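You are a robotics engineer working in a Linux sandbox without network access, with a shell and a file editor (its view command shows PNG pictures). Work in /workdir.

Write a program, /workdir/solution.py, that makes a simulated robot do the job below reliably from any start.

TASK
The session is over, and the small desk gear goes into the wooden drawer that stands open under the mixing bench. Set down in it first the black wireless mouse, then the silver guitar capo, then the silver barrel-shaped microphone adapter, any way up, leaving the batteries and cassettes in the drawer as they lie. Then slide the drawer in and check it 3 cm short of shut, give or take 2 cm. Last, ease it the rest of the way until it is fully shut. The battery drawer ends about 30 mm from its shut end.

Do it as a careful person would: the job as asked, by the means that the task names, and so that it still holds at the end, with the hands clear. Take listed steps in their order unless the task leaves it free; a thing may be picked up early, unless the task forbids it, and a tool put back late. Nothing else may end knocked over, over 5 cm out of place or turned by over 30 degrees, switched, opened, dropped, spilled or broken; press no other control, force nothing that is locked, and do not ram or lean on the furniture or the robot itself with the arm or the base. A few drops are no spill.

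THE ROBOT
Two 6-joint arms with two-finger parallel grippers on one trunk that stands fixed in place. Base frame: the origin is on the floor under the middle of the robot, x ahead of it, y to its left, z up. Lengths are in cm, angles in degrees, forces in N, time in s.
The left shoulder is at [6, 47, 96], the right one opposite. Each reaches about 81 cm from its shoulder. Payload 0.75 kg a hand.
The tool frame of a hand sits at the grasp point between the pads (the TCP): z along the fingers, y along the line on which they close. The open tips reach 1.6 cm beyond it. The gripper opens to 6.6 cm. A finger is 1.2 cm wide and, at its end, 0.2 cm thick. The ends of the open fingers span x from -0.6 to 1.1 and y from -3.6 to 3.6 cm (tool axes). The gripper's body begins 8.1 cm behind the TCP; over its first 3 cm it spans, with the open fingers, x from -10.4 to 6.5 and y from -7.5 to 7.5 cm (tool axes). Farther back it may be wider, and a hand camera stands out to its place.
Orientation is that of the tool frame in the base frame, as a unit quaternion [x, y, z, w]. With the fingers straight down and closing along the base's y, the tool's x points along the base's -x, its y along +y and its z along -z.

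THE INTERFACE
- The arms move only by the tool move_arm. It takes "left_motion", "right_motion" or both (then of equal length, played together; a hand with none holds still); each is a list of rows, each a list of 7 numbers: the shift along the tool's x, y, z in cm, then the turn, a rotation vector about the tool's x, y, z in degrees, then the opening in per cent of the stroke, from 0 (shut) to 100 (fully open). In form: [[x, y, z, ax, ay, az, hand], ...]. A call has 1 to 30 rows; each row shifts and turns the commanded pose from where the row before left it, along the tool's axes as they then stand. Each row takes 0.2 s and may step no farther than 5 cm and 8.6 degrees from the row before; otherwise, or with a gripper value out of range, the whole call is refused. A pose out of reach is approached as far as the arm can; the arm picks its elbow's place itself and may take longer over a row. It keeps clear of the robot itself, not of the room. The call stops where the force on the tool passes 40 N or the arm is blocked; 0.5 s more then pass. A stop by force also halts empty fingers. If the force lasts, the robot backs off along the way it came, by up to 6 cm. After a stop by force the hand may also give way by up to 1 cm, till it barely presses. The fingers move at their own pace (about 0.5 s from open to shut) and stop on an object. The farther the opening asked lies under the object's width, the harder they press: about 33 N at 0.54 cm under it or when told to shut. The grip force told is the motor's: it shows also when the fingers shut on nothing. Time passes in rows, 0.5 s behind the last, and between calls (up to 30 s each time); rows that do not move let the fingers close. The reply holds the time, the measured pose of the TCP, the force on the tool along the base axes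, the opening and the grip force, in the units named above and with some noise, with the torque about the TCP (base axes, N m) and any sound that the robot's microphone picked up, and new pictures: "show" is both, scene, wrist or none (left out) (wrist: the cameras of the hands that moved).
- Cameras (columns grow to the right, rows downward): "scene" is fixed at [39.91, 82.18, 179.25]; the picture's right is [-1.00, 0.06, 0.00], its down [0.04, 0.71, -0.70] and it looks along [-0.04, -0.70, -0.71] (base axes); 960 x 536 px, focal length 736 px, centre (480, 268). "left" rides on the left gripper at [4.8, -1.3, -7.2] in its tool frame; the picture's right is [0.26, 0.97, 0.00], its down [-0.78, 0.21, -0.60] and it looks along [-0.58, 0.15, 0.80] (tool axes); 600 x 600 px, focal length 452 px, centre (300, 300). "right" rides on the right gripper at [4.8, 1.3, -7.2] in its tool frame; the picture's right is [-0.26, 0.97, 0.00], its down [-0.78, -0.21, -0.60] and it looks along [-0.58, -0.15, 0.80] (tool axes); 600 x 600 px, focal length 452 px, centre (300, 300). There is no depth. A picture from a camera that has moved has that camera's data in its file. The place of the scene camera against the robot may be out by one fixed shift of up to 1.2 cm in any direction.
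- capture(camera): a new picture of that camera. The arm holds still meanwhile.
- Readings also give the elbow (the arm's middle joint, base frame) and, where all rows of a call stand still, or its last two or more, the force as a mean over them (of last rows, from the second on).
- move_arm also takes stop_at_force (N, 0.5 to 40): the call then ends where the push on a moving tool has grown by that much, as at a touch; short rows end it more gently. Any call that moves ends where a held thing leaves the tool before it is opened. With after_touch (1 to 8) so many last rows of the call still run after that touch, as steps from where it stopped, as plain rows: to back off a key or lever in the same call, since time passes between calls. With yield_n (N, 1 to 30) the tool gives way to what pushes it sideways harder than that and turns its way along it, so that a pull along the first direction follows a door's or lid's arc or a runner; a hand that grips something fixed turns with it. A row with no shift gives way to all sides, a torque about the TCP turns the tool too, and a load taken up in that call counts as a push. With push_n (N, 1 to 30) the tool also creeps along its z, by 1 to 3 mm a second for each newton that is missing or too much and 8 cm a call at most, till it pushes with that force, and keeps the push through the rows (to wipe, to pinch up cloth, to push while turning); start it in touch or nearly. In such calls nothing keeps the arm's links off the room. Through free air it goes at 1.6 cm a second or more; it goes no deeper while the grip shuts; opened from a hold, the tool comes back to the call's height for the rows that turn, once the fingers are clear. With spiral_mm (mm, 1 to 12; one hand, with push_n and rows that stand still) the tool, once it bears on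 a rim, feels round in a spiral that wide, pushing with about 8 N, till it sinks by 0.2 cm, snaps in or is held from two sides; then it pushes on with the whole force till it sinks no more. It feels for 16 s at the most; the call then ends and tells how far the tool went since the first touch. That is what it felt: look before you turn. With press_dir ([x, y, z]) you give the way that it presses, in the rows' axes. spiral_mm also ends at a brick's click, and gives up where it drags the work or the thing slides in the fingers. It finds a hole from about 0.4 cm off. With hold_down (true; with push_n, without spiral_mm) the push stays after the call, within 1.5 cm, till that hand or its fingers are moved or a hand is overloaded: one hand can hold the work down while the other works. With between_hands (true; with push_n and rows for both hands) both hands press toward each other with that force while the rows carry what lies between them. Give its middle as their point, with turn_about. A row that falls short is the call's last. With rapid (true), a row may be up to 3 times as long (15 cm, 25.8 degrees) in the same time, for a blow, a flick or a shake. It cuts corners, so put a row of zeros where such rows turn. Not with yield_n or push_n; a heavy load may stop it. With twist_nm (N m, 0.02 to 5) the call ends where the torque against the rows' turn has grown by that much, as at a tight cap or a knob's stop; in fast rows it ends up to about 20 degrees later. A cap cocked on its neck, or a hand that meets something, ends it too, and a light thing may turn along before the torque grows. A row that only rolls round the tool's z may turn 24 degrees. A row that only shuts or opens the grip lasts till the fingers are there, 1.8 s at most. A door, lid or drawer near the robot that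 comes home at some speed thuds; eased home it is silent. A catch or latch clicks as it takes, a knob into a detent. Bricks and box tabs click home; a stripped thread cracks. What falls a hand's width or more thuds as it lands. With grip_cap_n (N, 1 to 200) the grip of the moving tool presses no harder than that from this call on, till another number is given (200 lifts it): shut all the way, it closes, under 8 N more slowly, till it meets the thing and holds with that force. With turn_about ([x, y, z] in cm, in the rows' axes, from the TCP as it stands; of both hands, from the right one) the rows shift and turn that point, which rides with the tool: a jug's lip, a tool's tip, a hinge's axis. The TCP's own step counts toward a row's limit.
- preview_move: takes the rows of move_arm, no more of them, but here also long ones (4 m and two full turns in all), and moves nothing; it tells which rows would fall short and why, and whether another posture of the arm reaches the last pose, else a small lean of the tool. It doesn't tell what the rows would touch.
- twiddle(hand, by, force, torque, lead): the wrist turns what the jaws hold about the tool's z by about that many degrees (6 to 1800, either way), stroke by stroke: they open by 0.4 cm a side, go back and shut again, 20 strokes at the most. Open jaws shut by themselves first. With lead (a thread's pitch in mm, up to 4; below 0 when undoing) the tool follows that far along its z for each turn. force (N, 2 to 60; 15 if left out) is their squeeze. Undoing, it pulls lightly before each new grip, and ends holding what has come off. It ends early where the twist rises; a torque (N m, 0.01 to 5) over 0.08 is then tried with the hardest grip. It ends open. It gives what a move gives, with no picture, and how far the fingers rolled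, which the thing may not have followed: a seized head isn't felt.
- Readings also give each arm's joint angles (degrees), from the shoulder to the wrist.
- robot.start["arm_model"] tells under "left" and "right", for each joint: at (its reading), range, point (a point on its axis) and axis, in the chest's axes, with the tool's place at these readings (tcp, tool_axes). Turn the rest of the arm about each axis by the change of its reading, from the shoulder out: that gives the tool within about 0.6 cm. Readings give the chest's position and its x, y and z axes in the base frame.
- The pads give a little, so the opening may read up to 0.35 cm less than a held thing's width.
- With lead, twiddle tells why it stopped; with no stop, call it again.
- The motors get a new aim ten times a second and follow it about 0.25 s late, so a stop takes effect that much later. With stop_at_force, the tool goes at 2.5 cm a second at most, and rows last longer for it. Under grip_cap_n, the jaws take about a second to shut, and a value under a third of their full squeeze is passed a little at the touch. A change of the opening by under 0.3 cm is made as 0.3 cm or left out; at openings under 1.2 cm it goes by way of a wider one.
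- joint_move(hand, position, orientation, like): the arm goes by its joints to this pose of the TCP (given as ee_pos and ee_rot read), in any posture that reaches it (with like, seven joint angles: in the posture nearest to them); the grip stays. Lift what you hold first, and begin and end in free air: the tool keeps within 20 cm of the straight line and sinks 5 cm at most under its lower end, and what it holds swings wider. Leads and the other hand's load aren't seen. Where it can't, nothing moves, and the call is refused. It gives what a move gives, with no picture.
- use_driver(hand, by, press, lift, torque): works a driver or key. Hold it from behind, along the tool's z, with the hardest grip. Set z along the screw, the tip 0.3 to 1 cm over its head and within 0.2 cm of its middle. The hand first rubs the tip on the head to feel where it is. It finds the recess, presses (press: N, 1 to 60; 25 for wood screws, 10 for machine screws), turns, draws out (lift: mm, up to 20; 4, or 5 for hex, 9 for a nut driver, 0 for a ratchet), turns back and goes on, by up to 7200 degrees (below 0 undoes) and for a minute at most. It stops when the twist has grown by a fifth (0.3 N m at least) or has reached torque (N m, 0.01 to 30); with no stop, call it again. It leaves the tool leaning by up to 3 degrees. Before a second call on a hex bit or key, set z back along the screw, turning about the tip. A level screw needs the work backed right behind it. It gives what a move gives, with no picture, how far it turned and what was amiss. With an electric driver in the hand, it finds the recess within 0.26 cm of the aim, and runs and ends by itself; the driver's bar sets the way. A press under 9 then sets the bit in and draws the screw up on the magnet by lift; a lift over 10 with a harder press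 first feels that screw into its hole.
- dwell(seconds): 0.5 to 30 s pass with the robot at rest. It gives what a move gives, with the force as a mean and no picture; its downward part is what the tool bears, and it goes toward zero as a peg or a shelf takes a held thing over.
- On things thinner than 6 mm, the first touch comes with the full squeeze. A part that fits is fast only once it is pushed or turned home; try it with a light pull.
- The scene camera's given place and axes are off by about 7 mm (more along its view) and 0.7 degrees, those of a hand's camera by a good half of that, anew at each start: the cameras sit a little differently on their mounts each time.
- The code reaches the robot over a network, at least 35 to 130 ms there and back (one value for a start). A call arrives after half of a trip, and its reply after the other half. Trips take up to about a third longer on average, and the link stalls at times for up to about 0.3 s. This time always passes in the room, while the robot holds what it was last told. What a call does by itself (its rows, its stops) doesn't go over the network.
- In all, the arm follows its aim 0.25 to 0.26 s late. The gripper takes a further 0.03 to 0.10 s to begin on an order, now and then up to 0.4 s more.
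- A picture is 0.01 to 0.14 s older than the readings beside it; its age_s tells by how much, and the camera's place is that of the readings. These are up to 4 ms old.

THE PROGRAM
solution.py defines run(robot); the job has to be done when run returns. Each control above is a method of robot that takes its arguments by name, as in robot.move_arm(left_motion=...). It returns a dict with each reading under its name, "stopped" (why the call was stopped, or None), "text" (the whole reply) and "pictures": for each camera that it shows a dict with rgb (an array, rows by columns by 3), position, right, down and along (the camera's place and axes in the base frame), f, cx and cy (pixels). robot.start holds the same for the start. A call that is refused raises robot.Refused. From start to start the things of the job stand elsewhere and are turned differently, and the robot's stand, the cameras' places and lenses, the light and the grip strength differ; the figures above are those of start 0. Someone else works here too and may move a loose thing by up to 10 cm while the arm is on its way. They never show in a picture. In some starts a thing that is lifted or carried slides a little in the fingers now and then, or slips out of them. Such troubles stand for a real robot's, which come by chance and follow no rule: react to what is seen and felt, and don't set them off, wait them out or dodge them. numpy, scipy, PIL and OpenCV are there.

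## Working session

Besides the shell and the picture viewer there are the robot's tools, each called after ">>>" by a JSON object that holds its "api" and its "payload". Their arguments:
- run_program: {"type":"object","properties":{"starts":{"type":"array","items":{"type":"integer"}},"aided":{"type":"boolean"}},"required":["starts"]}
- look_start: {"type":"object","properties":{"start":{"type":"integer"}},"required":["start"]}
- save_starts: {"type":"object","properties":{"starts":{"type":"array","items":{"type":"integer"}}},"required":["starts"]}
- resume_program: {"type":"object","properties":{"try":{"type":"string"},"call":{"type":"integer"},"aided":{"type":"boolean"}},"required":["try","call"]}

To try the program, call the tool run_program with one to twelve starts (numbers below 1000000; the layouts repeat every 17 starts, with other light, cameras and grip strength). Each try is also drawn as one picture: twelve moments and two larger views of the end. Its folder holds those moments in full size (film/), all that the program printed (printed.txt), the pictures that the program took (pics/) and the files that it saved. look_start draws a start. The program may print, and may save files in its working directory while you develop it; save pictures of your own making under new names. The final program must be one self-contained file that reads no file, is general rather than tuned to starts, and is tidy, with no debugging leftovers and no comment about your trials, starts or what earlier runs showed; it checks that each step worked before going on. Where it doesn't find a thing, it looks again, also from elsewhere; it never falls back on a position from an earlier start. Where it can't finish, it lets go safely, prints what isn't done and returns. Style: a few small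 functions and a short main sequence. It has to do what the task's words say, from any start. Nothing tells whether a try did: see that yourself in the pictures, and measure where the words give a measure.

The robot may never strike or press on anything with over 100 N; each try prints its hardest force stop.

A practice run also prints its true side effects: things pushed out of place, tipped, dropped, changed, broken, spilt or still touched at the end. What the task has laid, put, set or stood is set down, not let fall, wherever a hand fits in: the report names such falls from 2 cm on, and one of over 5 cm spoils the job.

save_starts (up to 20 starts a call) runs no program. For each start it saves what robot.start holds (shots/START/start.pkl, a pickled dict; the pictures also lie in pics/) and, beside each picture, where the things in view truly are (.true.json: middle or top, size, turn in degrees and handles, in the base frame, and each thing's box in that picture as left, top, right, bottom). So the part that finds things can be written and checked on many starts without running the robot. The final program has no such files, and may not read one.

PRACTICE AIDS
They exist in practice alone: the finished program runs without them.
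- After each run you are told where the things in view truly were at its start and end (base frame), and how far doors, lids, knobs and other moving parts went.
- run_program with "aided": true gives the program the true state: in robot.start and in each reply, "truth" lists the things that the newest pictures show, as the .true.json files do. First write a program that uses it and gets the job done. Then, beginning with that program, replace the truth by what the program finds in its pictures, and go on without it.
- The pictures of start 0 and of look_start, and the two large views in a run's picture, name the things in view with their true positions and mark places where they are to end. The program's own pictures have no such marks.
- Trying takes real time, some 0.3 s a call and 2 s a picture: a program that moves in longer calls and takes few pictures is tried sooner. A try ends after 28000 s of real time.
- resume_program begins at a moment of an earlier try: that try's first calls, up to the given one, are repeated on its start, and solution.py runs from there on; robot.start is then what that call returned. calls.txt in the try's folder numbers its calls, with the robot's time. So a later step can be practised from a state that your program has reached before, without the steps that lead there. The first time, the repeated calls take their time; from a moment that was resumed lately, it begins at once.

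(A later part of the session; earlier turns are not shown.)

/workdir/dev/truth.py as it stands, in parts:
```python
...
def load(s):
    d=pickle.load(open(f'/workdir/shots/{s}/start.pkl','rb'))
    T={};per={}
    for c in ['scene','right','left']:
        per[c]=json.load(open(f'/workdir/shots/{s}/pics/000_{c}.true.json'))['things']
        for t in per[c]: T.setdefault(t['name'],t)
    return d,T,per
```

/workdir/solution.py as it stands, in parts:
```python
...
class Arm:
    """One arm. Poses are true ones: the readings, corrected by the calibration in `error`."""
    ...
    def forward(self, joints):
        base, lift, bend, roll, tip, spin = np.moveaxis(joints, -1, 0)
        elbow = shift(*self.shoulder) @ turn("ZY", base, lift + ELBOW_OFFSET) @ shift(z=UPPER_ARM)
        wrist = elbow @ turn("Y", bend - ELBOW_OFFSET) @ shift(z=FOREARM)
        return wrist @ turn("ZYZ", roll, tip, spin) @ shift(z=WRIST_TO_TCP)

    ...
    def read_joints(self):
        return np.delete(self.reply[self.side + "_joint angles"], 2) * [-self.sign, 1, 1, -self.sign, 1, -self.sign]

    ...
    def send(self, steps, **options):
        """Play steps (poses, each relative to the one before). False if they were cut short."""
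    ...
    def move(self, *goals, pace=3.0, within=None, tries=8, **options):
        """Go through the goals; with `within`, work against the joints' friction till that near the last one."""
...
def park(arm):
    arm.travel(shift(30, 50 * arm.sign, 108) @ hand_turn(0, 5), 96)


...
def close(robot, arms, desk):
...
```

```bash
cd /workdir; ls -la --time-style=full-iso runs/006*/out.txt | cut -c42-; for s in 9 1; do echo == $s; grep -v '^look\|^scene\|more' runs/006_start$s/out.txt | cut -c1-150 | head -52; done
```

```text
21:55:15.762441577 +0000 runs/006_start1/out.txt
21:51:42.843930298 +0000 runs/006_start12/out.txt
21:52:29.170282866 +0000 runs/006_start15/out.txt
21:49:25.293722716 +0000 runs/006_start2/out.txt
21:50:43.014719264 +0000 runs/006_start3/out.txt
21:51:00.102131565 +0000 runs/006_start4/out.txt
21:51:23.780208284 +0000 runs/006_start7/out.txt
21:53:14.938925778 +0000 runs/006_start9/out.txt
== 9
pairs 1399 [ 1.06  0.31 -0.13 -2.29  1.49  0.77  0.39 -0.1  -0.82 -0.02  0.03  0.03] [ 1.71  0.47 -0.47 -4.25 -0.31  0.84 -0.04 -0.03 -0.04 -0.51  0.0
mouse costs [  0.84 429.88] left ypr [-70.   7.   0.] thing yaw -160.0 w 5.2 6.6 release [-98.   7.   2.]
 hover [ 0.01 -0.14 -0.05] [ 3.8 -0.7  7.5]
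 near [ 0.05  0.05 -0.1 ] [0.5 1.4 4.8]
 down [-0.02  0.05  0.02] [2.7 1.2 7.1]
 width 5.46 33.0 [-0.01 -0.04 -0.02] [4.5 1.6 9.5]
 lifted 5.46 in hand [0.46 0.42 0.27] planned [0.49 0.   0.26] -160.0 3
 above [-0.13 -0.07 -0.14] [-1.7  0.1  2.4] 5.46
 low [ 0.04 -0.24 -0.06] [ 7.2 -4.4  3.2] 5.46
   STOP stopped in row 8 (left hand): the force on the tool changed by as much as was asked; the commanded pose now lies on the row's line, as far alo
  set [-0.23 -0.12  0.63] [-2.2  0.7 -1.8]
 lies [52.0, 17.5, 73.1] 174.0 0 planned [52.39 17.52 71.7 ] 172.0
capo costs [  3.   455.46] left ypr [57. 29.  0.] thing yaw 65.0 w 4.8 6.6 release [ 0. 27. -0.]
 hover [-0.09 -0.04  0.07] [-20.9   5.8   0.7]
 near [-0.   -0.07 -0.17] [-13.9   3.8  -2.9]
 down [ 0.1   0.03 -0.06] [-34.3   7.7  -1.1]
 width 4.52 33.3 [ 0.09  0.04 -0.12] [-5.1  0.1  2.8]
 lifted 4.5 in hand [-0.2  -1.21  1.48] planned [-0.06 -0.52  1.61] 67.0 1
   STOP stopped in row 4 (left hand): the force on the tool passed its limit at 40 N (the readings are from after the stop); the commanded pose is now
 above [ 8.42 27.11 -1.03] [-27.6   6.3  -3.2] 4.5
   STOP stopped in row 3 (left hand): the force on the tool passed its limit at 40 N (the readings are from after the stop); the commanded pose is now
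 lies [69.5, 42.8, 84.6] 66.0 0 planned [60.25 15.44 71.69] 8.0
capo costs [  3.23 478.2 ] left ypr [57. 22. -0.] thing yaw 66.0 w 1.25 3.0 release [17. 19. -2.]
 hover [-0.07 -0.19 -0.1 ] [-16.7   3.3   0.6]
 near [ 0.02 -0.15 -0.06] [-29.6   4.9  -0.4]
 down [ 0.14 -0.05 -0.06] [-32.5   5.5   0.2]
 width 1.09 32.6 [ 0.35  0.03 -0.04] [ 0.6 -0.1  4.7]
 lifted 1.09 in hand [ 0.08 -2.86  1.2 ] planned [-0.16 -2.26  1.57] 56.0 2
   STOP stopped in row 7 (left hand): the force on the tool passed its limit at 40 N (the readings are from after the stop); the commanded pose is now
 above [ 7.24 21.39  0.06] [-13.2   4.   -3.2] 1.09
 lies [69.9, 36.2, 84.6] 52.0 0 planned [60.76 15.41 71.83] 26.0
capo costs [  3.51 446.7 ] left ypr [42. 33. -0.] thing yaw 52.0 w 4.8 6.6 release [ 3. 31. -1.]
 hover [-0.04 -0.2  -0.12] [-16.3   7.4  -2.1]
 near [-0.02  0.18 -0.07] [-6.7  2.8  1.5]
 down [ 0.13 -0.05  0.05] [-21.7   6.5   2.6]
 width 4.6 32.8 [ 0.26 -0.05 -0.1 ] [1.5 0.7 2.6]
 lifted 4.6 in hand [ 0.02 -1.16  1.49] planned [ 0.95 -0.71  1.04] 51.0 1
   STOP stopped in row 5 (left hand): the force on the tool passed its limit at 40 N (the readings are from after the stop); the commanded pose is now
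 above [ 8.47 18.77 -0.3 ] [-29.6  11.7  -3.7] 4.6
 lies [70.3, 34.7, 84.6] 47.0 0 planned [60.37 15.34 71.77] 14.0
capo costs [  3.35 431.42] left ypr [42. 25. -1.] thing yaw 47.0 w 1.25 2.9 release [ 4. 28.  3.]
 hover [ 0.04 -0.05  0.56] [-21.1   6.5  -6.3]
 near [-0.1   0.1  -0.09] [-30.8  10.7  -2. ]
 down [-0.01  0.1  -0.42] [ 2.  -1.8  1.5]
 width 1.09 32.8 [ 0.01  0.15 -0.4 ] [21.4 -8.   4.9]
 lifted 1.09 in hand [ 0.12 -2.81  1.01] planned [ 0.15 -2.32  1.55] 42.0 1
   STOP stopped in row 4 (left hand): the force on the tool passed its limit at 40 N (the readings are from after the stop); the commanded pose is now
 above [ 8.35 17.89 -1.83] [21.4 -6.8  3. ] 1.09
   STOP stopped in row 3 (left hand): the force on the tool passed its limit at 40 N (the readings are from after the stop); the commanded pose is now
 lies [69.0, 32.8, 84.6] 40.0 0 planned [60.29 15.4  71.82] 9.0
adapter costs [  2.26 389.92] left ypr [-34.  32.   2.] thing yaw 145.0 w 1.8 4.5 release [-11.  30.  -3.]
   STOP stopped in row 3 (left hand): the force on the tool passed its limit at 40 N (the readings are from after the stop); the commanded pose is now
== 1
pairs 1183 [ 0.68 -0.17  0.28 -1.79 -0.71 -3.93 -0.33 -0.09  0.31 -0.12  0.15  0.04] [-0.43 -0.13 -0.14  1.85 -0.79  2.09 -0.12  0.27 -0.08 -0.04  0.1
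mouse costs [  4.38 308.85] left ypr [17. 43. -7.] thing yaw 114.0 w 5.2 6.6 release [-33.  38.  -5.]
 hover [ 0.03 -0.1  -0.21] [ 9.  -3.6  4.9]
 near [ 0.09  0.1  -0.13] [ 3.6 -0.9  2.6]
 down [-0.1  -0.1   0.13] [-33.3  14.1   0.6]
 width 5.37 27.3 [-0.03  0.    0.05] [-23.    8.6   1.5]
 lifted 5.37 in hand [ 0.46 -0.13  1.01] planned [ 0.43 -0.01  0.81] 114.0 2
   STOP stopped in row 6 (left hand): the force on the tool passed its limit at 40 N (the readings are from after the stop); the commanded pose is now
 above [24.9  29.88 -0.64] [16.2 -8.1  2.4] 5.37
 lies [73.9, 25.5, 85.5] 117.0 0 planned [48.51 -4.29 72.02] 63.0
mouse costs [  4.9  280.82] left ypr [19. 45. -7.] thing yaw 117.0 w 5.2 6.6 release [-33.  40.  -6.]
 hover [ 0.13  0.17 -0.05] [-17.6   9.8   3.1]
 near [ 0.15 -0.01  0.06] [-10.8   5.8   2. ]
 down [-0.14  0.1  -0.06] [-31.9  15.9   2. ]
 width 5.45 27.1 [-0.08  0.16 -0.05] [-13.1   5.    3. ]
 lifted 5.45 in hand [ 0.28 -0.14  0.78] planned [ 0.43 -0.01  0.83] 117.0 1
   STOP stopped in row 6 (left hand): the force on the tool passed its limit at 40 N (the readings are from after the stop); the commanded pose is now
 above [23.91 27.72 -1.25] [-22.9  12.5  -0.9] 5.45
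 lies [72.7, 22.8, 85.5] 116.0 0 planned [48.5  -5.09 72.07] 64.0
mouse costs [  4.83 255.71] left ypr [18. 45. -7.] thing yaw 116.0 w 5.2 6.6 release [-7. 37. -8.]
 hover [0.04 0.04 0.06] [ 5.1 -3.9  5.6]
 near [ 0.1   0.1  -0.05] [-5.5  1.3  2.9]
 down [ 0.02 -0.03  0.06] [-10.4   6.4   3.2]
 width 5.39 27.0 [ 0.01 -0.05  0.05] [ 1.1 -2.9  3.4]
 lifted 5.39 in hand [ 0.51 -0.17  0.79] planned [ 0.43 -0.01  0.83] 116.0 2
   STOP stopped in row 5 (left hand): the force on the tool passed its limit at 40 N (the readings are from after the stop); the commanded pose is now
 above [22.84 21.96 -0.84] [11.  -6.4  1. ] 5.39
 lies [71.8, 22.0, 85.5] 118.0 0 planned [48.87 -0.21 72.24] 90.0
mouse costs [  4.78 248.33] left ypr [21. 45. -7.] thing yaw 118.0 w 5.2 6.6 release [-6. 38. -8.]
 hover [-0.   -0.05  0.  ] [ 5.  -2.7  5.7]
 near [-0.04 -0.   -0.03] [-29.   16.5   0.5]
 down [-0.01 -0.07 -0.03] [-30.7  16.3   2.3]
 width 5.42 27.2 [ 0.08  0.04 -0.09] [-17.4  10.3   1.7]
 lifted 5.42 in hand [ 0.43 -0.1   0.68] planned [ 0.43 -0.01  0.82] 118.0 2
   STOP stopped in row 5 (left hand): the force on the tool passed its limit at 40 N (the readings are from after the stop); the commanded pose is now
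 above [22.16 22.15 -0.28] [ 4.5 -2.7  0.5] 5.42
 lies [71.5, 21.2, 85.5] 118.0 0 planned [48.92 -0.8  72.11] 90.0
capo costs [ 3.48 17.65] left ypr [-11.  26.  -0.] thing yaw 177.0 w 4.8 6.6 release [-38.  26.  -1.]
 hover [-0.07 -0.03 -0.18] [ 0.6 -0.1  3.8]
 near [-0.06  0.13  0.06] [-24.1  20.5  -0.6]
 down [ 0.15 -0.08 -0.22] [10.2 -9.3  2.9]
 width 4.84 26.6 [ 0.05  0.01 -0.15] [ 5.1 -4.1  1.3]
 lifted 4.84 in hand [-0.09  0.75  1.41] planned [-0.18  0.71  1.62] 177.0 2
   STOP stopped in row 5 (left hand): the force on the tool passed its limit at 40 N (the readings are from after the stop); the commanded pose is now
 above [10.65  7.97 -0.2 ] [-12.4  11.   -2.6] 4.84
 lies [59.9, 8.3, 84.6] 175.0 0 planned [48.77 -0.31 71.64] 150.0
capo costs [ 3.2 17.1] left ypr [-12.  30.  -0.] thing yaw 175.0 w 4.8 6.6 release [-36.  28.  -1.]
 hover [-0.08  0.03  0.09] [ 5.5 -3.8  6.7]
 near [ 0.09 -0.08 -0.09] [-10.2   7.1   2.1]
 down [0.02 0.03 0.17] [-21.8  17.7   1.1]
 width 4.7 26.4 [ 0.08 -0.05  0.07] [-17.3  14.    1. ]
 lifted 4.7 in hand [0.56 0.69 1.31] planned [0.49 0.61 1.32] 175.0 2
```

```bash
cd /workdir && cat > dev/f1.py <<'E'
import pickle,glob,numpy as np,sys
np.set_printoptions(precision=1,suppress=True,linewidth=200)
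for run in sorted(glob.glob('runs/%s_start*'%sys.argv[1])):
    L=pickle.load(open(run+'/log.pkl','rb')); D={'left':[],'right':[]}; prev=L[0][2]; tag=''
    for n,k,r in L:
        if n=='say' and not k.startswith('   STOP'): tag=k[:14]
        if n!='move_arm': continue
        s='left' if 'left_motion' in k else 'right'
        q=r[s+'_joint angles']; F=np.array(r[s+'_wrist_force']); b=q[3]-11.31
        D[s].append((b,np.linalg.norm(F)))
        if r['stopped'] and 'passed its limit' in r['stopped'] and 'more' not in tag:
            m=np.array(k[s+'_motion']); print('   stop',s,repr(tag),'from',np.array(prev[s+'_joint angles'])[[0,1,3]],'to',np.array(q)[[0,1,3]],'step %.1f'%np.linalg.norm(m[0,:3]),r['stopped'][11:17],len(m),F)
        prev=r
    for s in D:
        d=np.array(D[s]); print(run,s,'max F*sin(b/2):',np.sort(d[:,1]*np.sin(np.radians(d[:,0]/2))*(d[:,0]<50))[-4:], 'min bend+11', d[:,0].min()+11.3)
E
python dev/f1.py 006 | cut -c1-170
```

```text
   stop left ' lifted 5.37 i' from [21.3 60.7 34.9] to [23.7 57.9 36.2] step 1.4 row 6  28 [16.2 -8.1  2.4]
   stop left ' lifted 5.45 i' from [25.1 61.6 33.6] to [27.4 59.9 34. ] step 1.2 row 6  28 [-22.9  12.5  -0.9]
   stop left ' lifted 5.39 i' from [27.8 62.  33.6] to [28.8 59.2 34.7] step 1.6 row 5  28 [11.  -6.4  1. ]
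   stop left ' lifted 5.42 i' from [29.3 62.  33.9] to [29.9 59.1 34. ] step 1.7 row 5  26 [ 4.5 -2.7  0.5]
   stop left ' lifted 4.84 i' from [41.1 56.4 37. ] to [41.3 54.7 36.4] step 1.2 row 5  20 [-12.4  11.   -2.6]
   stop left ' lifted 4.7 in' from [40.9 55.3 40.9] to [42.2 51.9 42.7] step 1.4 row 7  20 [-20.9  18.5  -5. ]
runs/006_start1 left max F*sin(b/2): [10.1 10.4 10.7 12.4] min bend+11 33.59
runs/006_start1 right max F*sin(b/2): [ 8.8  9.7 11.5 11.9] min bend+11 42.59
   stop left ' lifted 5.51 i' from [23.3 60.7 36.2] to [26.5 57.7 37. ] step 1.7 row 7  12 [-17.7   9.   -3.7]
runs/006_start12 left max F*sin(b/2): [8.7 9.1 9.3 9.4] min bend+11 36.19
runs/006_start12 right max F*sin(b/2): [ 9.3  9.6  9.6 10.2] min bend+11 29.889999999999997
runs/006_start15 left max F*sin(b/2): [8.1 8.7 8.8 9. ] min bend+11 36.39
runs/006_start15 right max F*sin(b/2): [9.  9.  9.4 9.9] min bend+11 31.290000000000003
runs/006_start2 left max F*sin(b/2): [9.1 9.2 9.5 9.7] min bend+11 34.78999999999999
runs/006_start2 right max F*sin(b/2): [ 8.   8.1 10.5 10.6] min bend+11 30.09
runs/006_start3 left max F*sin(b/2): [5.9 6.4 8.4 8.5] min bend+11 44.59
runs/006_start3 right max F*sin(b/2): [ 8.7  8.9  9.9 10.2] min bend+11 27.889999999999997
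runs/006_start4 left max F*sin(b/2): [ 9.3 10.7 11.2 11.3] min bend+11 41.489999999999995
runs/006_start4 right max F*sin(b/2): [ 8.8  9.5 10.1 10.7] min bend+11 37.989999999999995
runs/006_start7 left max F*sin(b/2): [7.3 7.9 8.4 9.7] min bend+11 31.19
runs/006_start7 right max F*sin(b/2): [8.6 8.6 8.6 8.7] min bend+11 34.39
   stop left ' lifted 4.5 in' from [12.  56.  36.9] to [12.7 54.7 38.1] step 1.2 row 4  19 [-27.6   6.3  -3.2]
   stop left ' above [ 8.42 ' from [12.7 54.8 37.9] to [12.8 53.  38.1] step 2.1 row 3  28 [ 0.  -0.4  4.4]
   stop left ' lifted 1.09 i' from [10.9 55.5 38.5] to [14.9 52.  39.4] step 1.4 row 7  20 [-13.2   4.   -3.2]
   stop left ' lifted 4.6 in' from [18.3 57.  37.2] to [20.  54.4 38.7] step 1.9 row 5  19 [-29.6  11.7  -3.7]
   stop left ' lifted 1.09 i' from [17.2 56.  35.3] to [18.  55.5 36.5] step 1.1 row 4  19 [21.4 -6.8  3. ]
   stop left ' above [ 8.35 ' from [17.9 55.4 36. ] to [17.9 54.2 35.8] step 2.2 row 3  20 [-34.6  12.1  -4.9]
   stop left 'adapter costs ' from [17.9 54.4 35.6] to [17.9 53.4 36.6] step 2.9 row 3  27 [-16.1   5.3  -2.4]
   stop left 'look adapter' from [17.9 53.4 36.6] to [18.4 52.8 37.1] step 2.4 row 5  19 [12.3 -5.2  3.5]
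   stop left 'look adapter' from [18.4 52.8 37.1] to [17.8 52.1 39.1] step 1.1 row 6  27 [-8.2  3.4 -2.1]
   stop left ' lifted 1.64 i' from [15.3 56.3 37.9] to [15.7 55.  38.5] step 2.0 row 3  27 [1.5 0.1 2.5]
runs/006_start9 left max F*sin(b/2): [10.4 10.6 11.9 13. ] min bend+11 35.28999999999999
runs/006_start9 right max F*sin(b/2): [0. 0. 0. 0.] min bend+11 66.78999999999999
```

```bash
cd /workdir && for s in 7 12 15 2 3 4; do echo == $s; grep 'costs\|width\|lifted \|set\|lies\|moved\|TEXT\|left the' runs/006_start$s/out.txt | grep -v '^look' | cut -c1-135 | sed 's/thing yaw/y/; s/planned/p/; s/  */ /g'; done; echo; for s in 7 12 2 4; do grep -A40 '^push' runs/006_start$s/out.txt | grep -v ^look | cut -c1-100 | sed 's/  */ /g' | awk 'NR==1||/now/||/STOP/{print} /more/{a[++n]=$0} END{for(i=n-3;i<=n;i++)print a[i]}'; done
```

```text
== 7
mouse costs [ 31.75 193.58 12.63 198.07] left ypr [-40. 41. -7.] y -124.0 w 5.2 6.6 release [ -5. 46. -19.]
 width 5.39 20.8 [ 0.1 -0.03 0.06] [-6.9 4.6 3.7]
 lifted 5.39 in hand [ 0.58 -0.16 0.68] p [ 0.43 -0.01 0.78] -124.0 1
 STOP stopped in row 10 (left hand): the force on the tool changed by as much as was asked; the commanded pose now lies on the row's 
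 set [-0.22 0.04 -0.03] [-14.6 15.3 -2.3]
 lies [62.8, 0.5, 85.5] -94.0 0 p [63.3 0.26 84.65] -89.0
mouse costs [32.68 6.48] right ypr [ 8. 56. 8.] y -94.0 w 5.2 6.6 release [-55. 51. 4.]
 width 5.42 21.0 [ 0.11 -0.06 -0.02] [-6. -6.3 4.9]
 lifted 5.42 in hand [ 0.46 -0.16 0.85] p [0.42 0.01 0.85] -94.0 2
 STOP stopped in row 3 (right hand): the force on the tool changed by as much as was asked; the commanded pose now lies on the row's 
 set [-0.32 -0.27 1.58] [10.1 9.4 -5.4]
 lies [54.2, -22.7, 73.1] -156.0 0 p [ 54.84 -21.65 72.03] -156.0
capo costs [116.51 5.8 ] right ypr [61. 35. -0.] y 71.0 w 1.25 3.2 release [80. 20. 1.]
 width 1.12 20.8 [0.08 0.01 0.1 ] [-12. -6.6 2.2]
 lifted 1.12 in hand [-0.73 -2.14 2.33] p [-1.14 -2.04 2.51] 60.0 2
 STOP stopped in row 13 (right hand): the force on the tool changed by as much as was asked; the commanded pose now lies on the row's
 set [ 0.02 -0.21 -0.19] [ 1.5 0.7 -1.4]
 lies [51.9, -14.4, 72.2] 79.0 0 p [ 52.02 -14.09 72.62] 90.0
adapter costs [216.94 2.04] right ypr [-7. 26. 2.] y 169.0 w 1.8 4.6 release [-82. 17. -8.]
 width 1.67 20.6 [ 0.27 -0.29 -0.27] [-10.6 -6.6 0.3]
 lifted 1.67 in hand [ 0.34 -0.44 0.86] p [ 0.26 -0.02 1.15] 173.0 2
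 STOP stopped in row 13 (right hand): the force on the tool changed by as much as was asked; the commanded pose now lies on the row's
 set [-0.1 -0.24 -0.13] [-9.8 -7.1 0.3]
 lies [45.3, -23.6, 72.5] 98.0 45 p [ 46.34 -22.53 72.22] 93.0
== 12
mouse costs [50.74 36.97 12.1 42.64] left ypr [-89. 44. 9.] y 157.0 w 5.2 6.6 release [-90. 47. 15.]
 width 5.51 32.8 [ 0.01 -0.09 -0. ] [-30.2 12.8 1.5]
 lifted 5.51 in hand [ 0.1 -0.55 1.08] p [0.43 0.02 0.96] 163.0 5
 lies [60.7, 6.0, 85.5] 155.0 0 p [58.3 0.4 84.31] 155.0
mouse costs [51.14 7.56] right ypr [58. 54. -8.] y 155.0 w 5.2 6.6 release [90. 47. -3.]
 width 5.0 33.0 [0.09 0.13 0.62] [-15.8 -14.9 5.1]
 lifted 5.0 in hand [0.68 0.17 1.12] p [ 0.42 -0.01 0.89] 154.0 4
 STOP stopped in row 10 (right hand): the force on the tool changed by as much as was asked; the commanded pose now lies on the row's
 set [-0.38 -0.13 0.24] [ 1.8 -0.3 -0.3]
 lies [45.4, -19.6, 73.1] -175.0 0 p [ 45.86 -19.84 72.23] -174.0
capo costs [248.72 6.62] right ypr [18. 33. -0.] y 99.0 w 1.05 3.0 release [-59. 25. 4.]
 width 1.11 33.1 [ 0.14 0.17 -0.01] [-29.7 -16.7 -0.1]
 lifted 1.11 in hand [ 0.41 -2.59 1.32] p [ 0.75 -2.81 1.2 ] 109.0 2
 STOP stopped in row 11 (right hand): the force on the tool changed by as much as was asked; the commanded pose now lies on the row's
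 set [-0.12 -0.24 0.08] [1. 0. 0.3]
 lies [45.5, -30.1, 72.2] 31.0 0 p [ 45.48 -29.45 71.93] 22.0
adapter costs [297.5 4.26] right ypr [-20. 37. 1.] y 133.0 w 1.8 6.6 release [-28. 28. 0.]
 width 1.66 33.5 [ 0.08 -0.04 -0.16] [1.7 0.6 2.1]
 lifted 1.66 in hand [-0.32 0.02 1.45] p [-0.03 -0.33 1.44] 159.0 2
 STOP stopped in row 9 (right hand): the force on the tool changed by as much as was asked; the commanded pose now lies on the row's 
 set [-0.02 -0.11 0.62] [ 7.1 6.5 -1.7]
 lies [51.4, -25.6, 72.5] 152.0 0 p [ 50.98 -25.69 72.13] 125.0
== 15
mouse costs [ 46.49 140.77 9.58 143.58] left ypr [-54. 35. -6.] y -139.0 w 5.2 6.6 release [ -4. 38. -15.]
 width 5.42 32.7 [ 0.01 -0.03 -0.02] [-4.8 1.9 2. ]
 lifted 5.42 in hand [-0.08 0.84 0.84] p [ 0.44 -0.01 0.74] -140.0 3
 STOP stopped in row 3 (left hand): the force on the tool changed by as much as was asked; the commanded pose now lies on the row's l
 set [-0.19 0.01 1.56] [-13.3 14.3 -3.1]
 lies [59.6, 0.5, 85.5] -102.0 0 p [58.3 -0.31 84.49] -89.0
mouse costs [47.34 5.33] right ypr [-1. 54. 8.] y -102.0 w 5.2 6.6 release [-57. 50. 4.]
 width 5.28 32.8 [-0.08 0.07 0.02] [-17.5 -23.6 4. ]
 lifted 5.28 in hand [0.45 0.85 1. ] p [0.42 0.01 0.83] -98.0 2
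 STOP stopped in row 15 (right hand): the force on the tool changed by as much as was asked; the commanded pose now lies on the row's
 set [ 0.25 0.26 -0.16] [-1. -0.3 0.7]
 lies [51.2, -25.2, 73.1] -152.0 0 p [ 49.74 -26.57 71.9 ] -158.0
capo costs [83.17 3.59] right ypr [90. 22. -0.] y 102.0 w 1.25 3.2 release [101. 21. 8.]
moved at hover [ 63.9 -18.7 84. ] [ 61. -13.4 84. ]
capo costs [231.35 3.23] right ypr [86. 23. -1.] y 95.0 w 1.25 3.1 release [134. 23. 1.]
 width 1.11 32.2 [0.01 0.14 0.02] [ 3.6 -0.1 7.5]
 lifted 1.09 in hand [ 0.51 -2.99 1.33] p [ 0.11 -2.31 1.51] 85.0 1
 STOP stopped in row 6 (right hand): the force on the tool changed by as much as was asked; the commanded pose now lies on the row's 
 set [-0.33 -0.15 0.96] [-3.8 -0.4 -3.2]
 lies [44.3, -20.8, 72.2] 134.0 0 p [ 42.73 -20.39 71.7 ] 143.0
adapter costs [255.65 12.17 240.26 13.83] right ypr [ 0. 49. 2.] y 125.0 w 1.8 6.6 release [-106. 32. -7.]
 width 1.65 33.2 [ 0.15 -0.12 0.05] [22.1 13.8 3.4]
 lifted 1.65 in hand [-0.26 0.92 2.22] p [ 0.35 -0.31 1.3 ] -178.0 2
 STOP stopped in row 9 (right hand): the force on the tool changed by as much as was asked; the commanded pose now lies on the row's 
 set [-0.43 0.15 0.59] [-1.6 -0.5 -0.5]
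 lies [43.0, -29.5, 72.5] 72.0 0 p [ 42.26 -29.23 72. ] 18.0
== 2
mouse costs [ 0.95 163.58] left ypr [ 3. 18. 0.] y -87.0 w 5.2 6.6 release [-23. 18. -0.]
 width 5.47 32.3 [ 0.07 -0.01 0.07] [-24. 15.7 -0.1]
 lifted 5.47 in hand [0.52 0. 0.39] p [0.47 0. 0.3 ] -87.0 2
 STOP stopped in row 7 (left hand): the force on the tool changed by as much as was asked; the commanded pose now lies on the row's l
 set [-0.28 0.25 0.58] [-3.2 3.7 -1.5]
 lies [41.3, 5.3, 73.1] -115.0 0 p [42.32 4.61 71.63] -113.0
capo costs [ 6.66 209.63] left ypr [-20. 37. 0.] y -97.0 w 1.05 5.6 release [-47. 29. -2.]
 width 1.1 32.1 [-0.01 0.06 -0.13] [-28.3 16.6 0.6]
 lifted 1.1 in hand [0.63 2.81 1.21] p [1.22 2.69 0.82] -110.0 2
 STOP stopped in row 3 (left hand): the force on the tool changed by as much as was asked; the commanded pose now lies on the row's l
 set [-0.14 0.26 1.52] [ 0.7 1.7 -1.1]
 lies [44.1, -2.0, 72.2] -140.0 0 p [43.8 -1.93 72.03] -124.0
adapter costs [7.82 5.09] right ypr [180. -25. -4.] y 156.0 w 1.8 6.0 release [165. -10. 7.]
 width 1.66 32.2 [0.25 0.1 0.21] [1.3 2.9 5. ]
 lifted 1.66 in hand [0.39 0.09 1.3 ] p [ 0.26 -0.12 1.09] 180.0 5
 STOP stopped in row 3 (right hand): the force on the tool changed by as much as was asked; the commanded pose now lies on the row's 
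 set [-0.22 -0.31 1.6 ] [ -8.6 -13.9 -1.7]
 lies [36.6, -3.6, 72.5] 154.0 0 p [36.59 -3.21 72.39] 140.0
== 3
mouse costs [ 1.43 227. ] left ypr [10. 22. 0.] y 100.0 w 5.2 6.6 release [-45. 23. -1.]
 width 5.46 33.1 [ 0.08 -0.06 -0.09] [-2.5 0.1 3.6]
 lifted 5.46 in hand [ 0.32 -0.84 0.33] p [0.46 0. 0.31] 98.0 2
 STOP stopped in row 5 (left hand): the force on the tool changed by as much as was asked; the commanded pose now lies on the row's l
 set [ 0.1 -0.23 2.37] [-2. 2.9 -0.2]
 lies [41.6, -5.7, 73.1] 44.0 0 p [41.71 -5.15 71.75] 45.0
capo costs [90.23 8.66] right ypr [25. 39. -0.] y -168.0 w 1.25 3.7 release [-180. 26. -1.]
 width 1.11 32.9 [0.06 0.01 0.02] [-29.4 -15.9 -0.1]
 lifted 1.11 in hand [1.23 1.77 0.73] p [0.91 2.54 1.03] -155.0 1
 STOP stopped in row 5 (right hand): the force on the tool changed by as much as was asked; the commanded pose now lies on the row's 
 set [-0.43 -0.12 1.01] [-6.9 -6.3 -0.3]
 lies [35.0, -11.3, 72.2] -3.0 0 p [ 35.33 -11.04 72.18] -14.0
adapter costs [7.74 1.92] right ypr [22. 28. 1.] y -159.0 w 1.8 4.4 release [ -4. 21. -13.]
 width 1.67 33.1 [ 0.21 -0.05 -0.01] [-0.5 -0.7 4.8]
 lifted 1.67 in hand [ 0.33 -0.48 1.14] p [ 0.17 -0.01 1.18] -159.0 5
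 STOP stopped in row 6 (right hand): the force on the tool changed by as much as was asked; the commanded pose now lies on the row's 
 set [-0.17 -0.09 0.96] [ 3.3 3.9 -1.8]
 lies [43.2, -16.1, 72.5] 171.0 90 p [ 43.57 -14.42 72.21] 173.0
== 4
mouse costs [47.43 38.08 6.92 40.77] left ypr [-16. 42. -3.] y 76.0 w 5.2 6.6 release [-3. 44. -9.]
 width 5.47 33.1 [ 0.26 -0.01 0.33] [-16.5 12.7 5.8]
 lifted 5.47 in hand [ 0.78 -0.08 0.61] p [ 0.43 -0. 0.43] 77.0 1
 STOP stopped in row 6 (left hand): the force on the tool changed by as much as was asked; the commanded pose now lies on the row's l
 set [-0.16 0.13 1.16] [-10.9 16.2 -2.4]
 lies [53.1, -3.6, 85.5] 99.0 0 p [53.3 -3.39 84.34] 89.0
mouse costs [48.61 1.52] right ypr [ 9. 27. 0.] y 99.0 w 5.2 6.6 release [-29. 26. -2.]
 width 5.44 33.5 [0. 0.04 0.01] [-15.1 -17.1 2.5]
 lifted 5.44 in hand [ 0.37 -0.33 0.33] p [0.45 0. 0.31] 98.0 2
 STOP stopped in row 9 (right hand): the force on the tool changed by as much as was asked; the commanded pose now lies on the row's 
 set [-0.36 -0.33 0.47] [-2.7 -4.1 -1.1]
 lies [43.1, -26.3, 73.1] 60.0 0 p [ 43.39 -25.47 71.74] 61.0
capo costs [229.22 5.06] right ypr [38. 19. -0.] y 125.0 w 1.05 3.3 release [68. -0. 9.]
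 width 1.12 32.6 [0.13 0.11 0.12] [-16.4 -10.1 2.2]
 lifted 1.12 in hand [ 0.57 -2.87 1.34] p [ 0.53 -2.82 1.24] 128.0 2
 STOP stopped in row 10 (right hand): the force on the tool changed by as much as was asked; the commanded pose now lies on the row's
 set [-0.23 -0.22 0.26] [-4.2 -1.8 -0.3]
 lies [38.2, -30.7, 72.2] 161.0 0 p [ 38.35 -30.5 72.31] 155.0
adapter costs [305.01 2.07] right ypr [-49. 13. -4.] y -52.0 w 1.8 5.1 release [-100. 14. -14.]
 width 1.66 31.0 [0.06 0.02 0.1 ] [-4.7 0.3 6. ]
 lifted 1.66 in hand [-0.41 -0.17 1.46] p [-0.33 -0.05 1.27] -49.0 5
 STOP stopped in row 12 (right hand): the force on the tool changed by as much as was asked; the commanded pose now lies on the row's
 set [-0.4 -0.27 -0.12] [-4.4 -4.6 0.9]
 lies [33.9, -24.5, 72.5] -100.0 0 p [ 34.41 -23.78 71.86] -103.0

push 0.7273959898572286 right [-11.15 75.35 0.4 38.08 -1.19 55.18]
 now 3.4
 STOP stopped in row 2 (right hand): the force on the tool passed its limit at 42 N (the readings 
 now -0.0
more tip 0.35 [ 0.02 0.32 -0.26] [-25.9 -12.2 11.3]
more tip 0.0 [ 0.03 0.28 -0.24] [-25.7 -12.6 11.1]
more tip -0.51 [ 0.03 0.27 -0.23] [-28.4 -12.9 11.4]
more tip -0.46 [ 0.04 0.35 -0.3 ] [-1. -1.2 1.2]
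push 1.3804913084528545 right [-12. 75.62 -11.45 25.56 -9.9 57.16]
 now 3.29
 STOP stopped in row 2 (right hand): the force on the tool passed its limit at 51 N (the readings 
 now -0.0
more tip 0.35 [ 0.04 0.24 -0.41] [-23.1 -10.9 12.4]
more tip -0.05 [ 0.05 0.26 -0.37] [-24.2 -11.8 10.5]
more tip -0.22 [ 0.05 0.25 -0.39] [-34.2 -13.7 15.3]
more tip -0.09 [ 0.06 0.2 -0.53] [ 0. -0.8 -0.8]
push 2.8602063022726156 left [10.27 76.94 8.52 5. 7.57 60.98]
 now 2.93
 STOP stopped in row 2 (left hand): the force on the tool passed its limit at 53 N (the readings a
 now -0.0
more tip 1.25 [ 0.02 0.07 -0.95] [-27.1 12.1 11.2]
more tip 0.81 [ 0.05 0.14 -0.94] [-26.9 13.6 12.5]
more tip 0.31 [ 0.07 0.12 -0.83] [-27.3 14.3 11.7]
more tip 0.19 [ 0.09 0.06 -0.94] [-14.2 6.3 6.9]
push 2.294415628097748 right [10.25 76.7 -2.59 5. 0.06 60.89]
 now 3.33
 now -0.0
more tip 0.49 [ 0.05 0.26 -0.74] [-18.7 -19. 8.3]
more tip 0.2 [ 0.07 0.35 -0.66] [-18.1 -17.7 9.4]
more tip -0.32 [ 0.08 0.36 -0.71] [-18.9 -18.3 8.5]
more tip -0.39 [ 0.09 0.53 -0.79] [-27.3 -24.1 12.6]
```

```bash
cd /workdir && cat > dev/exp3.py <<'E'
np.set_printoptions(precision=1, suppress=True, linewidth=170)
def run(robot):
    arm = Arm(robot, 'left'); out=open('out.txt','w')
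    def rows(*dq, n, **kw):
        q = arm.read_joints(); path=[q]
        for d,k in zip(dq,n): path += list(np.linspace(path[-1], path[-1]+[0,d[0],d[1],0,-(d[0]+d[1]),0], k+1)[1:])
        P = arm.forward(np.array(path+path[-1:])); ok = arm.send(np.linalg.inv(P[:-1])@P[1:], **kw)
        return ok
    def state(t): print(t, arm.read_joints()[1:3], np.array(arm.reply['left_wrist_force']), (arm.reply['stopped'] or '')[:75], file=out)
    def reset(b):
        arm.move(arm.forward(np.array([-55, 50, 60, 0, 30, 0.])))
        for k in range(6):
            arm.move(arm.forward(np.array([-55, 49, b, 0, 55, 0.])))
            if abs(arm.read_joints()[2]-b)<1.5: break
        rows((8,0),n=[4]); rows((-3.5,0),n=[4]); state('  reset')
    for b in (33, 28):
        reset(b)
        for k in range(3): rows((-7,16),n=[12]); state('A straight')
        reset(b); rows((-3.5,0),(1.5,1),(1,15),n=[3,2,8]); state('B zigzag')
        reset(b); rows((1,0),(0,16),n=[2,8]); state('B2 neutral')
        reset(b); rows((-7,16),n=[12],yield_n=25); state('C yield')
        reset(b); rows((-7,16),n=[3]); state('D fast')
        reset(b)
        q=arm.read_joints()+[0,-7,16,0,-9,0]; P=arm.forward(q)
        try: arm.reply=robot.joint_move(hand='left',position=P[:3,3].tolist(),orientation=Rotation.from_matrix(P[:3,:3]).as_quat().tolist()); state('E joint')
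        except robot.Refused as e: print('refused',e,file=out)
    out.close()
E
cat src/[a-b]_*.py dev/exp3.py > solution.py
```

```text
(no output)
```

>>> {"api": "run_program", "payload": {"starts": [1]}}

```text
start 1: the program ran to its end; ended at 166 s after 125 calls; force stops 0; side effects: capo was dropped, not set down; guitar capo was let fall 7 cm into its place; picture: runs/007_start1/film.png
truly, at the start (base frame, cm): wireless mouse middle [74.9, 28.6, 85.5], turned 114.0 degrees; battery drawer tray top [54.8, 7.0, 71.6], turned -90.0 degrees; guitar capo middle [59.7, 8.2, 84.6], turned 177.0 degrees; microphone barrel adapter middle [61.1, -15.1, 84.9], turned 52.0 degrees; battery drawer middle [49.0, 7.0, 73.6], slid to 22.0 (shut 0.0, open 30.0); rechargeable cell middle [39.5, 8.8, 72.3], turned -81.0 degrees; rechargeable cell middle [42.9, 9.3, 72.3], turned -81.0 degrees; rechargeable cell middle [46.0, 9.0, 72.3], turned -93.0 degrees; rechargeable cell middle [49.2, 9.3, 72.3], turned -83.0 degrees; rechargeable cell middle [52.2, 8.8, 72.3], turned -85.0 degrees; rechargeable cell middle [39.7, 16.3, 72.3], turned -90.0 degrees; rechargeable cell middle [42.9, 16.2, 72.3], turned -81.0 degrees; rechargeable cell middle [46.5, 16.3, 72.3], turned -94.0 degrees; cassette middle [60.9, -5.0, 72.1], turned -88.0 degrees; rechargeable cell middle [49.4, 16.2, 72.3], turned -99.0 degrees; rechargeable cell middle [52.9, 15.7, 72.3], turned -97.0 degrees
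truly, at the end (base frame, cm): wireless mouse middle [74.9, 28.6, 85.5], turned 114.0 degrees; battery drawer tray top [54.8, 7.0, 71.6], turned -90.0 degrees; guitar capo middle [55.2, -1.8, 74.9], turned 65.0 degrees; microphone barrel adapter middle [61.1, -15.1, 84.9], turned 52.0 degrees; battery drawer middle [49.0, 7.0, 73.6], slid to 22.01 (shut 0.0, open 30.0); rechargeable cell middle [46.0, 9.0, 72.3], turned -93.0 degrees; rechargeable cell middle [39.5, 8.8, 72.3], turned -81.0 degrees; rechargeable cell middle [42.8, 9.3, 72.3], turned -81.0 degrees; rechargeable cell middle [49.2, 9.3, 72.3], turned -83.0 degrees; rechargeable cell middle [52.2, 8.8, 72.3], turned -85.0 degrees; rechargeable cell middle [42.9, 16.2, 72.3], turned -81.0 degrees; cassette middle [60.7, 7.4, 72.1], turned -90.0 degrees; rechargeable cell middle [46.5, 16.3, 72.3], turned -94.0 degrees; rechargeable cell middle [39.7, 16.3, 72.3], turned -90.0 degrees; rechargeable cell middle [49.4, 16.2, 72.3], turned -99.0 degrees; rechargeable cell middle [52.9, 15.7, 72.3], turned -97.0 degrees
truly, parts that move: battery drawer slides from 0 (shut) to 300 (open) mm: 220 at the start, 220 to 220.1 on the way, 220.1 at the end; recorder record button slides from 0 (shut) to 3 (open) mm: -0 at the start, -0 to -0 on the way, -0 at the end; recorder play button slides from 0 (shut) to 3 (open) mm: -0 at the start, -0 to -0 on the way, -0 at the end; recorder rewind button slides from 0 (shut) to 3 (open) mm: -0 at the start, -0 to -0 on the way, -0 at the end; recorder fast forward button slides from 0 (shut) to 3 (open) mm: -0 at the start, -0 to -0 on the way, -0 at the end
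```

```bash
cd /workdir && cat runs/007_start1/out.txt
```

```text
  reset [57.9 51.5] [ 5.8 -9.1 -9.6] 
A straight [50.5 67.2] [ 16.8 -23.8  -7.9] 
A straight [43.4 82.9] [ 12.4 -20.   -7.9] 
A straight [35.4 98.6] [ 15.1 -19.4  -4.7] 
  reset [55.4 56.1] [  7.3 -11.7  -8.6] 
B zigzag [51.9 72. ] [ 5.6 -9.   3.2] 
  reset [56.2 53.2] [ 15.1 -22.2  -7.7] 
B2 neutral [55.5 67.8] [ 16.9 -23.3   1.3] 
  reset [56.3 54.2] [ 3.4 -5.  -8.4] 
C yield [49.  69.6] [ 14.9 -22.4  -7.7] 
  reset [54.9 55.3] [ 11.1 -15.8  -7.8] 
D fast [47.7 71.1] [ 15.7 -21.3  -8. ] 
  reset [55.1 55.3] [ 10.  -13.4  -7.6] 
E joint [51.4 71. ] [ 16.  -21.8  -8.9] 
  reset [54.2 56.9] [ 5.3 -7.3 -8.4] 
A straight [47.1 72.5] [ 16.5 -22.2  -6.9] 
A straight [40.  88.2] [ 13.2 -17.8  -9.2] 
A straight [ 32.4 104. ] [ 10.7 -14.9  -6.6] 
  reset [55.8 54.9] [ 3.1 -5.  -8.7] 
B zigzag [52.5 70.6] [ 4.5 -6.3  2.9] 
  reset [56.2 53.7] [-0.8  2.5 -9.6] 
B2 neutral [55.3 68.4] [ 18.4 -23.2  -2.7] 
  reset [56.1 54.3] [ 4.2 -5.  -8.6] 
C yield [49.  69.7] [ 15.2 -22.7  -7.6] 
  reset [54.5 56.3] [ 11.6 -16.8  -8.1] 
D fast [47.2 71.8] [ 15.6 -21.4  -7.4] 
  reset [55.1 55.9] [ 1.9  0.  -9.2] 
E joint [51.5 71.4] [ 15.3 -21.3  -8.3] 
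```

```bash
cd /workdir && python - <<'E'
s=open('dev/exp3.py').read()
s=s.replace("[-55, 50, 60, 0, 30, 0.]","[-20, 30, 55, 0, 45, 0.]").replace("[-55, 49, b, 0, 55, 0.]","[-20, 47, b, 0, 55, 0.]")
s=s.replace("    for b in (33, 28):","    park(Arm(robot,'right'))\n    for b in (34, 29):")
s=s.replace("for k in range(3): rows((-7,16),n=[12]); state('A straight')","for k in range(5):\n            ok = rows((-7,16),n=[12]); state('A straight')\n            if ok: break")
open('dev/exp3.py','w').write(s)
E
cat src/[a-c]_*.py dev/exp3.py > solution.py
```

```text
(no output)
```

>>> {"api": "run_program", "payload": {"starts": [1], "aided": true}}

```text
start 1: the program crashed; ended at 0 s after 0 calls; force stops 0; side effects: none; picture: runs/008_start1/film.png
truly, at the start (base frame, cm): wireless mouse middle [74.9, 28.6, 85.5], turned 114.0 degrees; battery drawer tray top [54.8, 7.0, 71.6], turned -90.0 degrees; guitar capo middle [59.7, 8.2, 84.6], turned 177.0 degrees; microphone barrel adapter middle [61.1, -15.1, 84.9], turned 52.0 degrees; battery drawer middle [49.0, 7.0, 73.6], slid to 22.0 (shut 0.0, open 30.0); rechargeable cell middle [39.5, 8.8, 72.3], turned -81.0 degrees; rechargeable cell middle [42.9, 9.3, 72.3], turned -81.0 degrees; rechargeable cell middle [46.0, 9.0, 72.3], turned -93.0 degrees; rechargeable cell middle [49.2, 9.3, 72.3], turned -83.0 degrees; rechargeable cell middle [52.2, 8.8, 72.3], turned -85.0 degrees; rechargeable cell middle [39.7, 16.3, 72.3], turned -90.0 degrees; rechargeable cell middle [42.9, 16.2, 72.3], turned -81.0 degrees; rechargeable cell middle [46.5, 16.3, 72.3], turned -94.0 degrees; cassette middle [60.9, -5.0, 72.1], turned -88.0 degrees; rechargeable cell middle [49.4, 16.2, 72.3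], turned -99.0 degrees; rechargeable cell middle [52.9, 15.7, 72.3], turned -97.0 degrees
truly, at the end (base frame, cm): wireless mouse middle [74.9, 28.6, 85.5], turned 114.0 degrees; battery drawer tray top [54.8, 7.0, 71.6], turned -90.0 degrees; guitar capo middle [59.7, 8.2, 84.6], turned 177.0 degrees; microphone barrel adapter middle [61.1, -15.1, 84.9], turned 52.0 degrees; battery drawer middle [49.0, 7.0, 73.6], slid to 22.0 (shut 0.0, open 30.0); rechargeable cell middle [39.5, 8.8, 72.3], turned -81.0 degrees; rechargeable cell middle [42.9, 9.3, 72.3], turned -81.0 degrees; rechargeable cell middle [46.0, 9.0, 72.3], turned -93.0 degrees; rechargeable cell middle [49.2, 9.3, 72.3], turned -83.0 degrees; rechargeable cell middle [52.2, 8.8, 72.3], turned -85.0 degrees; rechargeable cell middle [39.7, 16.3, 72.3], turned -90.0 degrees; rechargeable cell middle [42.9, 16.2, 72.3], turned -81.0 degrees; rechargeable cell middle [46.5, 16.3, 72.3], turned -94.0 degrees; cassette middle [60.9, -5.0, 72.1], turned -88.0 degrees; rechargeable cell middle [49.4, 16.2, 72.3], turned -99.0 degrees; rechargeable cell middle [52.9, 15.7, 72.3], turned -97.0 degrees
truly, parts that move: battery drawer slides from 0 (shut) to 300 (open) mm: 220 at the start, 220 to 220 on the way, 220 at the end
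Traceback (most recent call last):
  File "solution.py", line 285, in run
    park(Arm(robot,'right'))
    ~~~~^^^^^^^^^^^^^^^^^^^^
  File "solution.py", line 254, in park
    arm.travel(shift(30, 50 * arm.sign, 108) @ hand_turn(0, 5), 96)
    ~~~~~~~~~~^^^^^^^^^^^^^^^^^^^^^^^^^^^^^^^^^^^^^^^^^^^^^^^^^^^^^
  File "solution.py", line 165, in travel
    points = np.vstack([HAND_BODY, fingers(np.eye(4), self.opening), *load])
                        ^^^^^^^^^
NameError: name 'HAND_BODY' is not defined
```

```bash
cd /workdir && cat runs/008_start1/out.txt
```

```text
(no output)
```

```bash
cd /workdir && cat src/[a-d]_*.py dev/exp3.py > solution.py
```

```text
(no output)
```

>>> {"api": "run_program", "payload": {"starts": [1], "aided": true}}

```text
start 1: the program ran to its end; ended at 131 s after 73 calls; force stops 17, the hardest at 40 N; side effects: none; picture: runs/009_start1/film.png
truly, at the start (base frame, cm): wireless mouse middle [74.9, 28.6, 85.5], turned 114.0 degrees; battery drawer tray top [54.8, 7.0, 71.6], turned -90.0 degrees; guitar capo middle [59.7, 8.2, 84.6], turned 177.0 degrees; microphone barrel adapter middle [61.1, -15.1, 84.9], turned 52.0 degrees; battery drawer middle [49.0, 7.0, 73.6], slid to 22.0 (shut 0.0, open 30.0); rechargeable cell middle [39.5, 8.8, 72.3], turned -81.0 degrees; rechargeable cell middle [42.9, 9.3, 72.3], turned -81.0 degrees; rechargeable cell middle [46.0, 9.0, 72.3], turned -93.0 degrees; rechargeable cell middle [49.2, 9.3, 72.3], turned -83.0 degrees; rechargeable cell middle [52.2, 8.8, 72.3], turned -85.0 degrees; rechargeable cell middle [39.7, 16.3, 72.3], turned -90.0 degrees; rechargeable cell middle [42.9, 16.2, 72.3], turned -81.0 degrees; rechargeable cell middle [46.5,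 16.3, 72.3], turned -94.0 degrees; cassette middle [60.9, -5.0, 72.1], turned -88.0 degrees; rechargeable cell middle [49.4, 16.2, 72.3], turned -99.0 degrees; rechargeable cell middle [52.9, 15.7, 72.3], turned -97.0 degrees
truly, at the end (base frame, cm): wireless mouse middle [74.7, 28.7, 85.5], turned 114.0 degrees; battery drawer tray top [54.8, 7.0, 71.6], turned -90.0 degrees; guitar capo middle [59.7, 8.2, 84.6], turned 177.0 degrees; battery drawer middle [49.0, 7.0, 73.6], slid to 22.0 (shut 0.0, open 30.0); recorder record button middle [85.3, 23.4, 89.8], slid to -0.0 (shut 0.0, open 0.3); recorder play button middle [85.3, 20.7, 89.8], slid to -0.0 (shut 0.0, open 0.3); recorder rewind button middle [85.3, 18.0, 89.8], slid to -0.0 (shut 0.0, open 0.3); recorder fast forward button middle [85.3, 15.3, 89.8], slid to -0.0 (shut 0.0, open 0.3); recorder stop button middle [85.3, 12.6, 89.8], slid to -0.0 (shut 0.0, open 0.3); recorder eject button middle [89.2, 15.2, 89.8], slid to -0.0 (shut 0.0, open 0.3); cassette recorder lid middle [95.1, 18.0, 90.4], turned to -0.0 degrees (shut 0.0, open 105.0); master fader middle [91.0, 38.0, 91.1], slid to 4.5 (shut 0.0, open 6.0); cassette recorder middle [95.5, 18.0, 86.8], turned -90.0 degrees; cassette middle [85.5, 2.0, 84.5], turned -86.0 degrees; tone channel fader middle [86.5, 46.3, 91.1], slid to 0.0 (shut 0.0, open 6.0); talkback level knob middle [96.7, 40.5, 91.1], turned to 0.0 degrees (shut 0.0, open 270.0)
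truly, parts that move: battery drawer slides from 0 (shut) to 300 (open) mm: 220 at the start, 220 to 220 on the way, 220 at the end; arranger keyboard octave two d key turns from 0 (shut) to 3 (open) degrees: -0 at the start, -0 to -0 on the way, -0 at the end; arranger keyboard octave two c key turns from 0 (shut) to 3 (open) degrees: -0 at the start, -0 to -0 on the way, -0 at the end; arranger keyboard octave two e key turns from 0 (shut) to 3 (open) degrees: -0 at the start, -0 to -0 on the way, -0 at the end; arranger keyboard octave two c sharp key turns from 0 (shut) to 3 (open) degrees: -0 at the start, -0 to -0 on the way, -0 at the end; arranger keyboard octave two d sharp key turns from 0 (shut) to 3 (open) degrees: -0 at the start, -0 to -0 on the way, -0 at the end; arranger keyboard octave two f key turns from 0 (shut) to 3 (open) degrees: -0 at the start, -0 to -0 on the way, -0 at the end; arranger keyboard octave two g key turns from 0 (shut) to 3 (open) degrees: -0 at the start, -0 to -0 on the way, -0 at the end
```

```bash
cd /workdir && cat runs/009_start1/out.txt
```

```text
  reset [54.7 33.6] [-1.3  0.9 -9.4] 
A straight [53.5 35.2] [-27.9  10.1  -6.2] stopped in row 4 (left hand): the force on the tool passed its limit at 40 
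A straight [52.9 40.4] [-25.7   8.8  -4.2] stopped in row 6 (left hand): the force on the tool passed its limit at 40 
A straight [47.7 56.1] [ 30.5 -12.3  -2.1] 
  reset [53.3 31.1] [ 0.5 -0.7 -9.5] 
B zigzag [49.3 47.3] [14.1 -3.9  5.6] 
  reset [55.1 32.4] [17.3 -5.1 -5. ] 
B2 neutral [54.5 47. ] [28.9 -9.3  5.9] 
  reset [52.5 32.9] [17.5 -6.3  5.2] stopped in row 5 (left hand): the force on the tool passed its limit at 40 
C yield [52. 38.] [-20.4   6.6  -5.5] stopped in row 6 (left hand): the force on the tool passed its limit at 40 
  reset [55.3 32.2] [18.5 -7.4 -4.2] 
D fast [52.6 35.8] [-33.7  12.   -5.3] stopped in row 3 (left hand): the force on the tool passed its limit at 40 
  reset [54.1 34.4] [10.7 -3.  -6.9] 
E joint [52.1 37.7] [-31.8  11.3  -3.4] stopped (left hand): the force on the tool passed its limit at 40 N (the re
  reset [54.5 28.5] [ 7.3 -2.8 -6.7] 
A straight [53.3 29.9] [-29.   10.8  -6.9] stopped in row 4 (left hand): the force on the tool passed its limit at 40 
A straight [52.8 35.6] [ 2.6 -0.8 -0.3] stopped in row 6 (left hand): the force on the tool passed its limit at 40 
A straight [52.6 39.8] [-7.7  2.9 -3.1] stopped in row 5 (left hand): the force on the tool passed its limit at 40 
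A straight [47.4 55.1] [ 31.8 -11.5  -2.4] 
  reset [53.5 29.4] [18.7 -6.6 -2.1] 
B zigzag [50.3 44.7] [10.4 -3.3  6.1] 
  reset [52.1 29.1] [23.  -7.7 -1.9] 
B2 neutral [51.6 44.7] [21.5 -6.   3.3] 
  reset [54.8 27.9] [15.8 -6.2 -4.7] 
C yield [54.  29.4] [-22.7   7.8  -7.5] stopped in row 3 (left hand): the force on the tool passed its limit at 40 
  reset [54.5 28.1] [ 36.6 -12.3   2.6] 
D fast [53.1 29.5] [-34.5  12.6  -6.9] stopped in row 2 (left hand): the force on the tool passed its limit at 40 
  reset [54.5 27.9] [26.1 -9.9 -1.6] 
E joint [53.1 30.4] [-29.   10.5  -7. ] stopped (left hand): the force on the tool passed its limit at 40 N (the re
```

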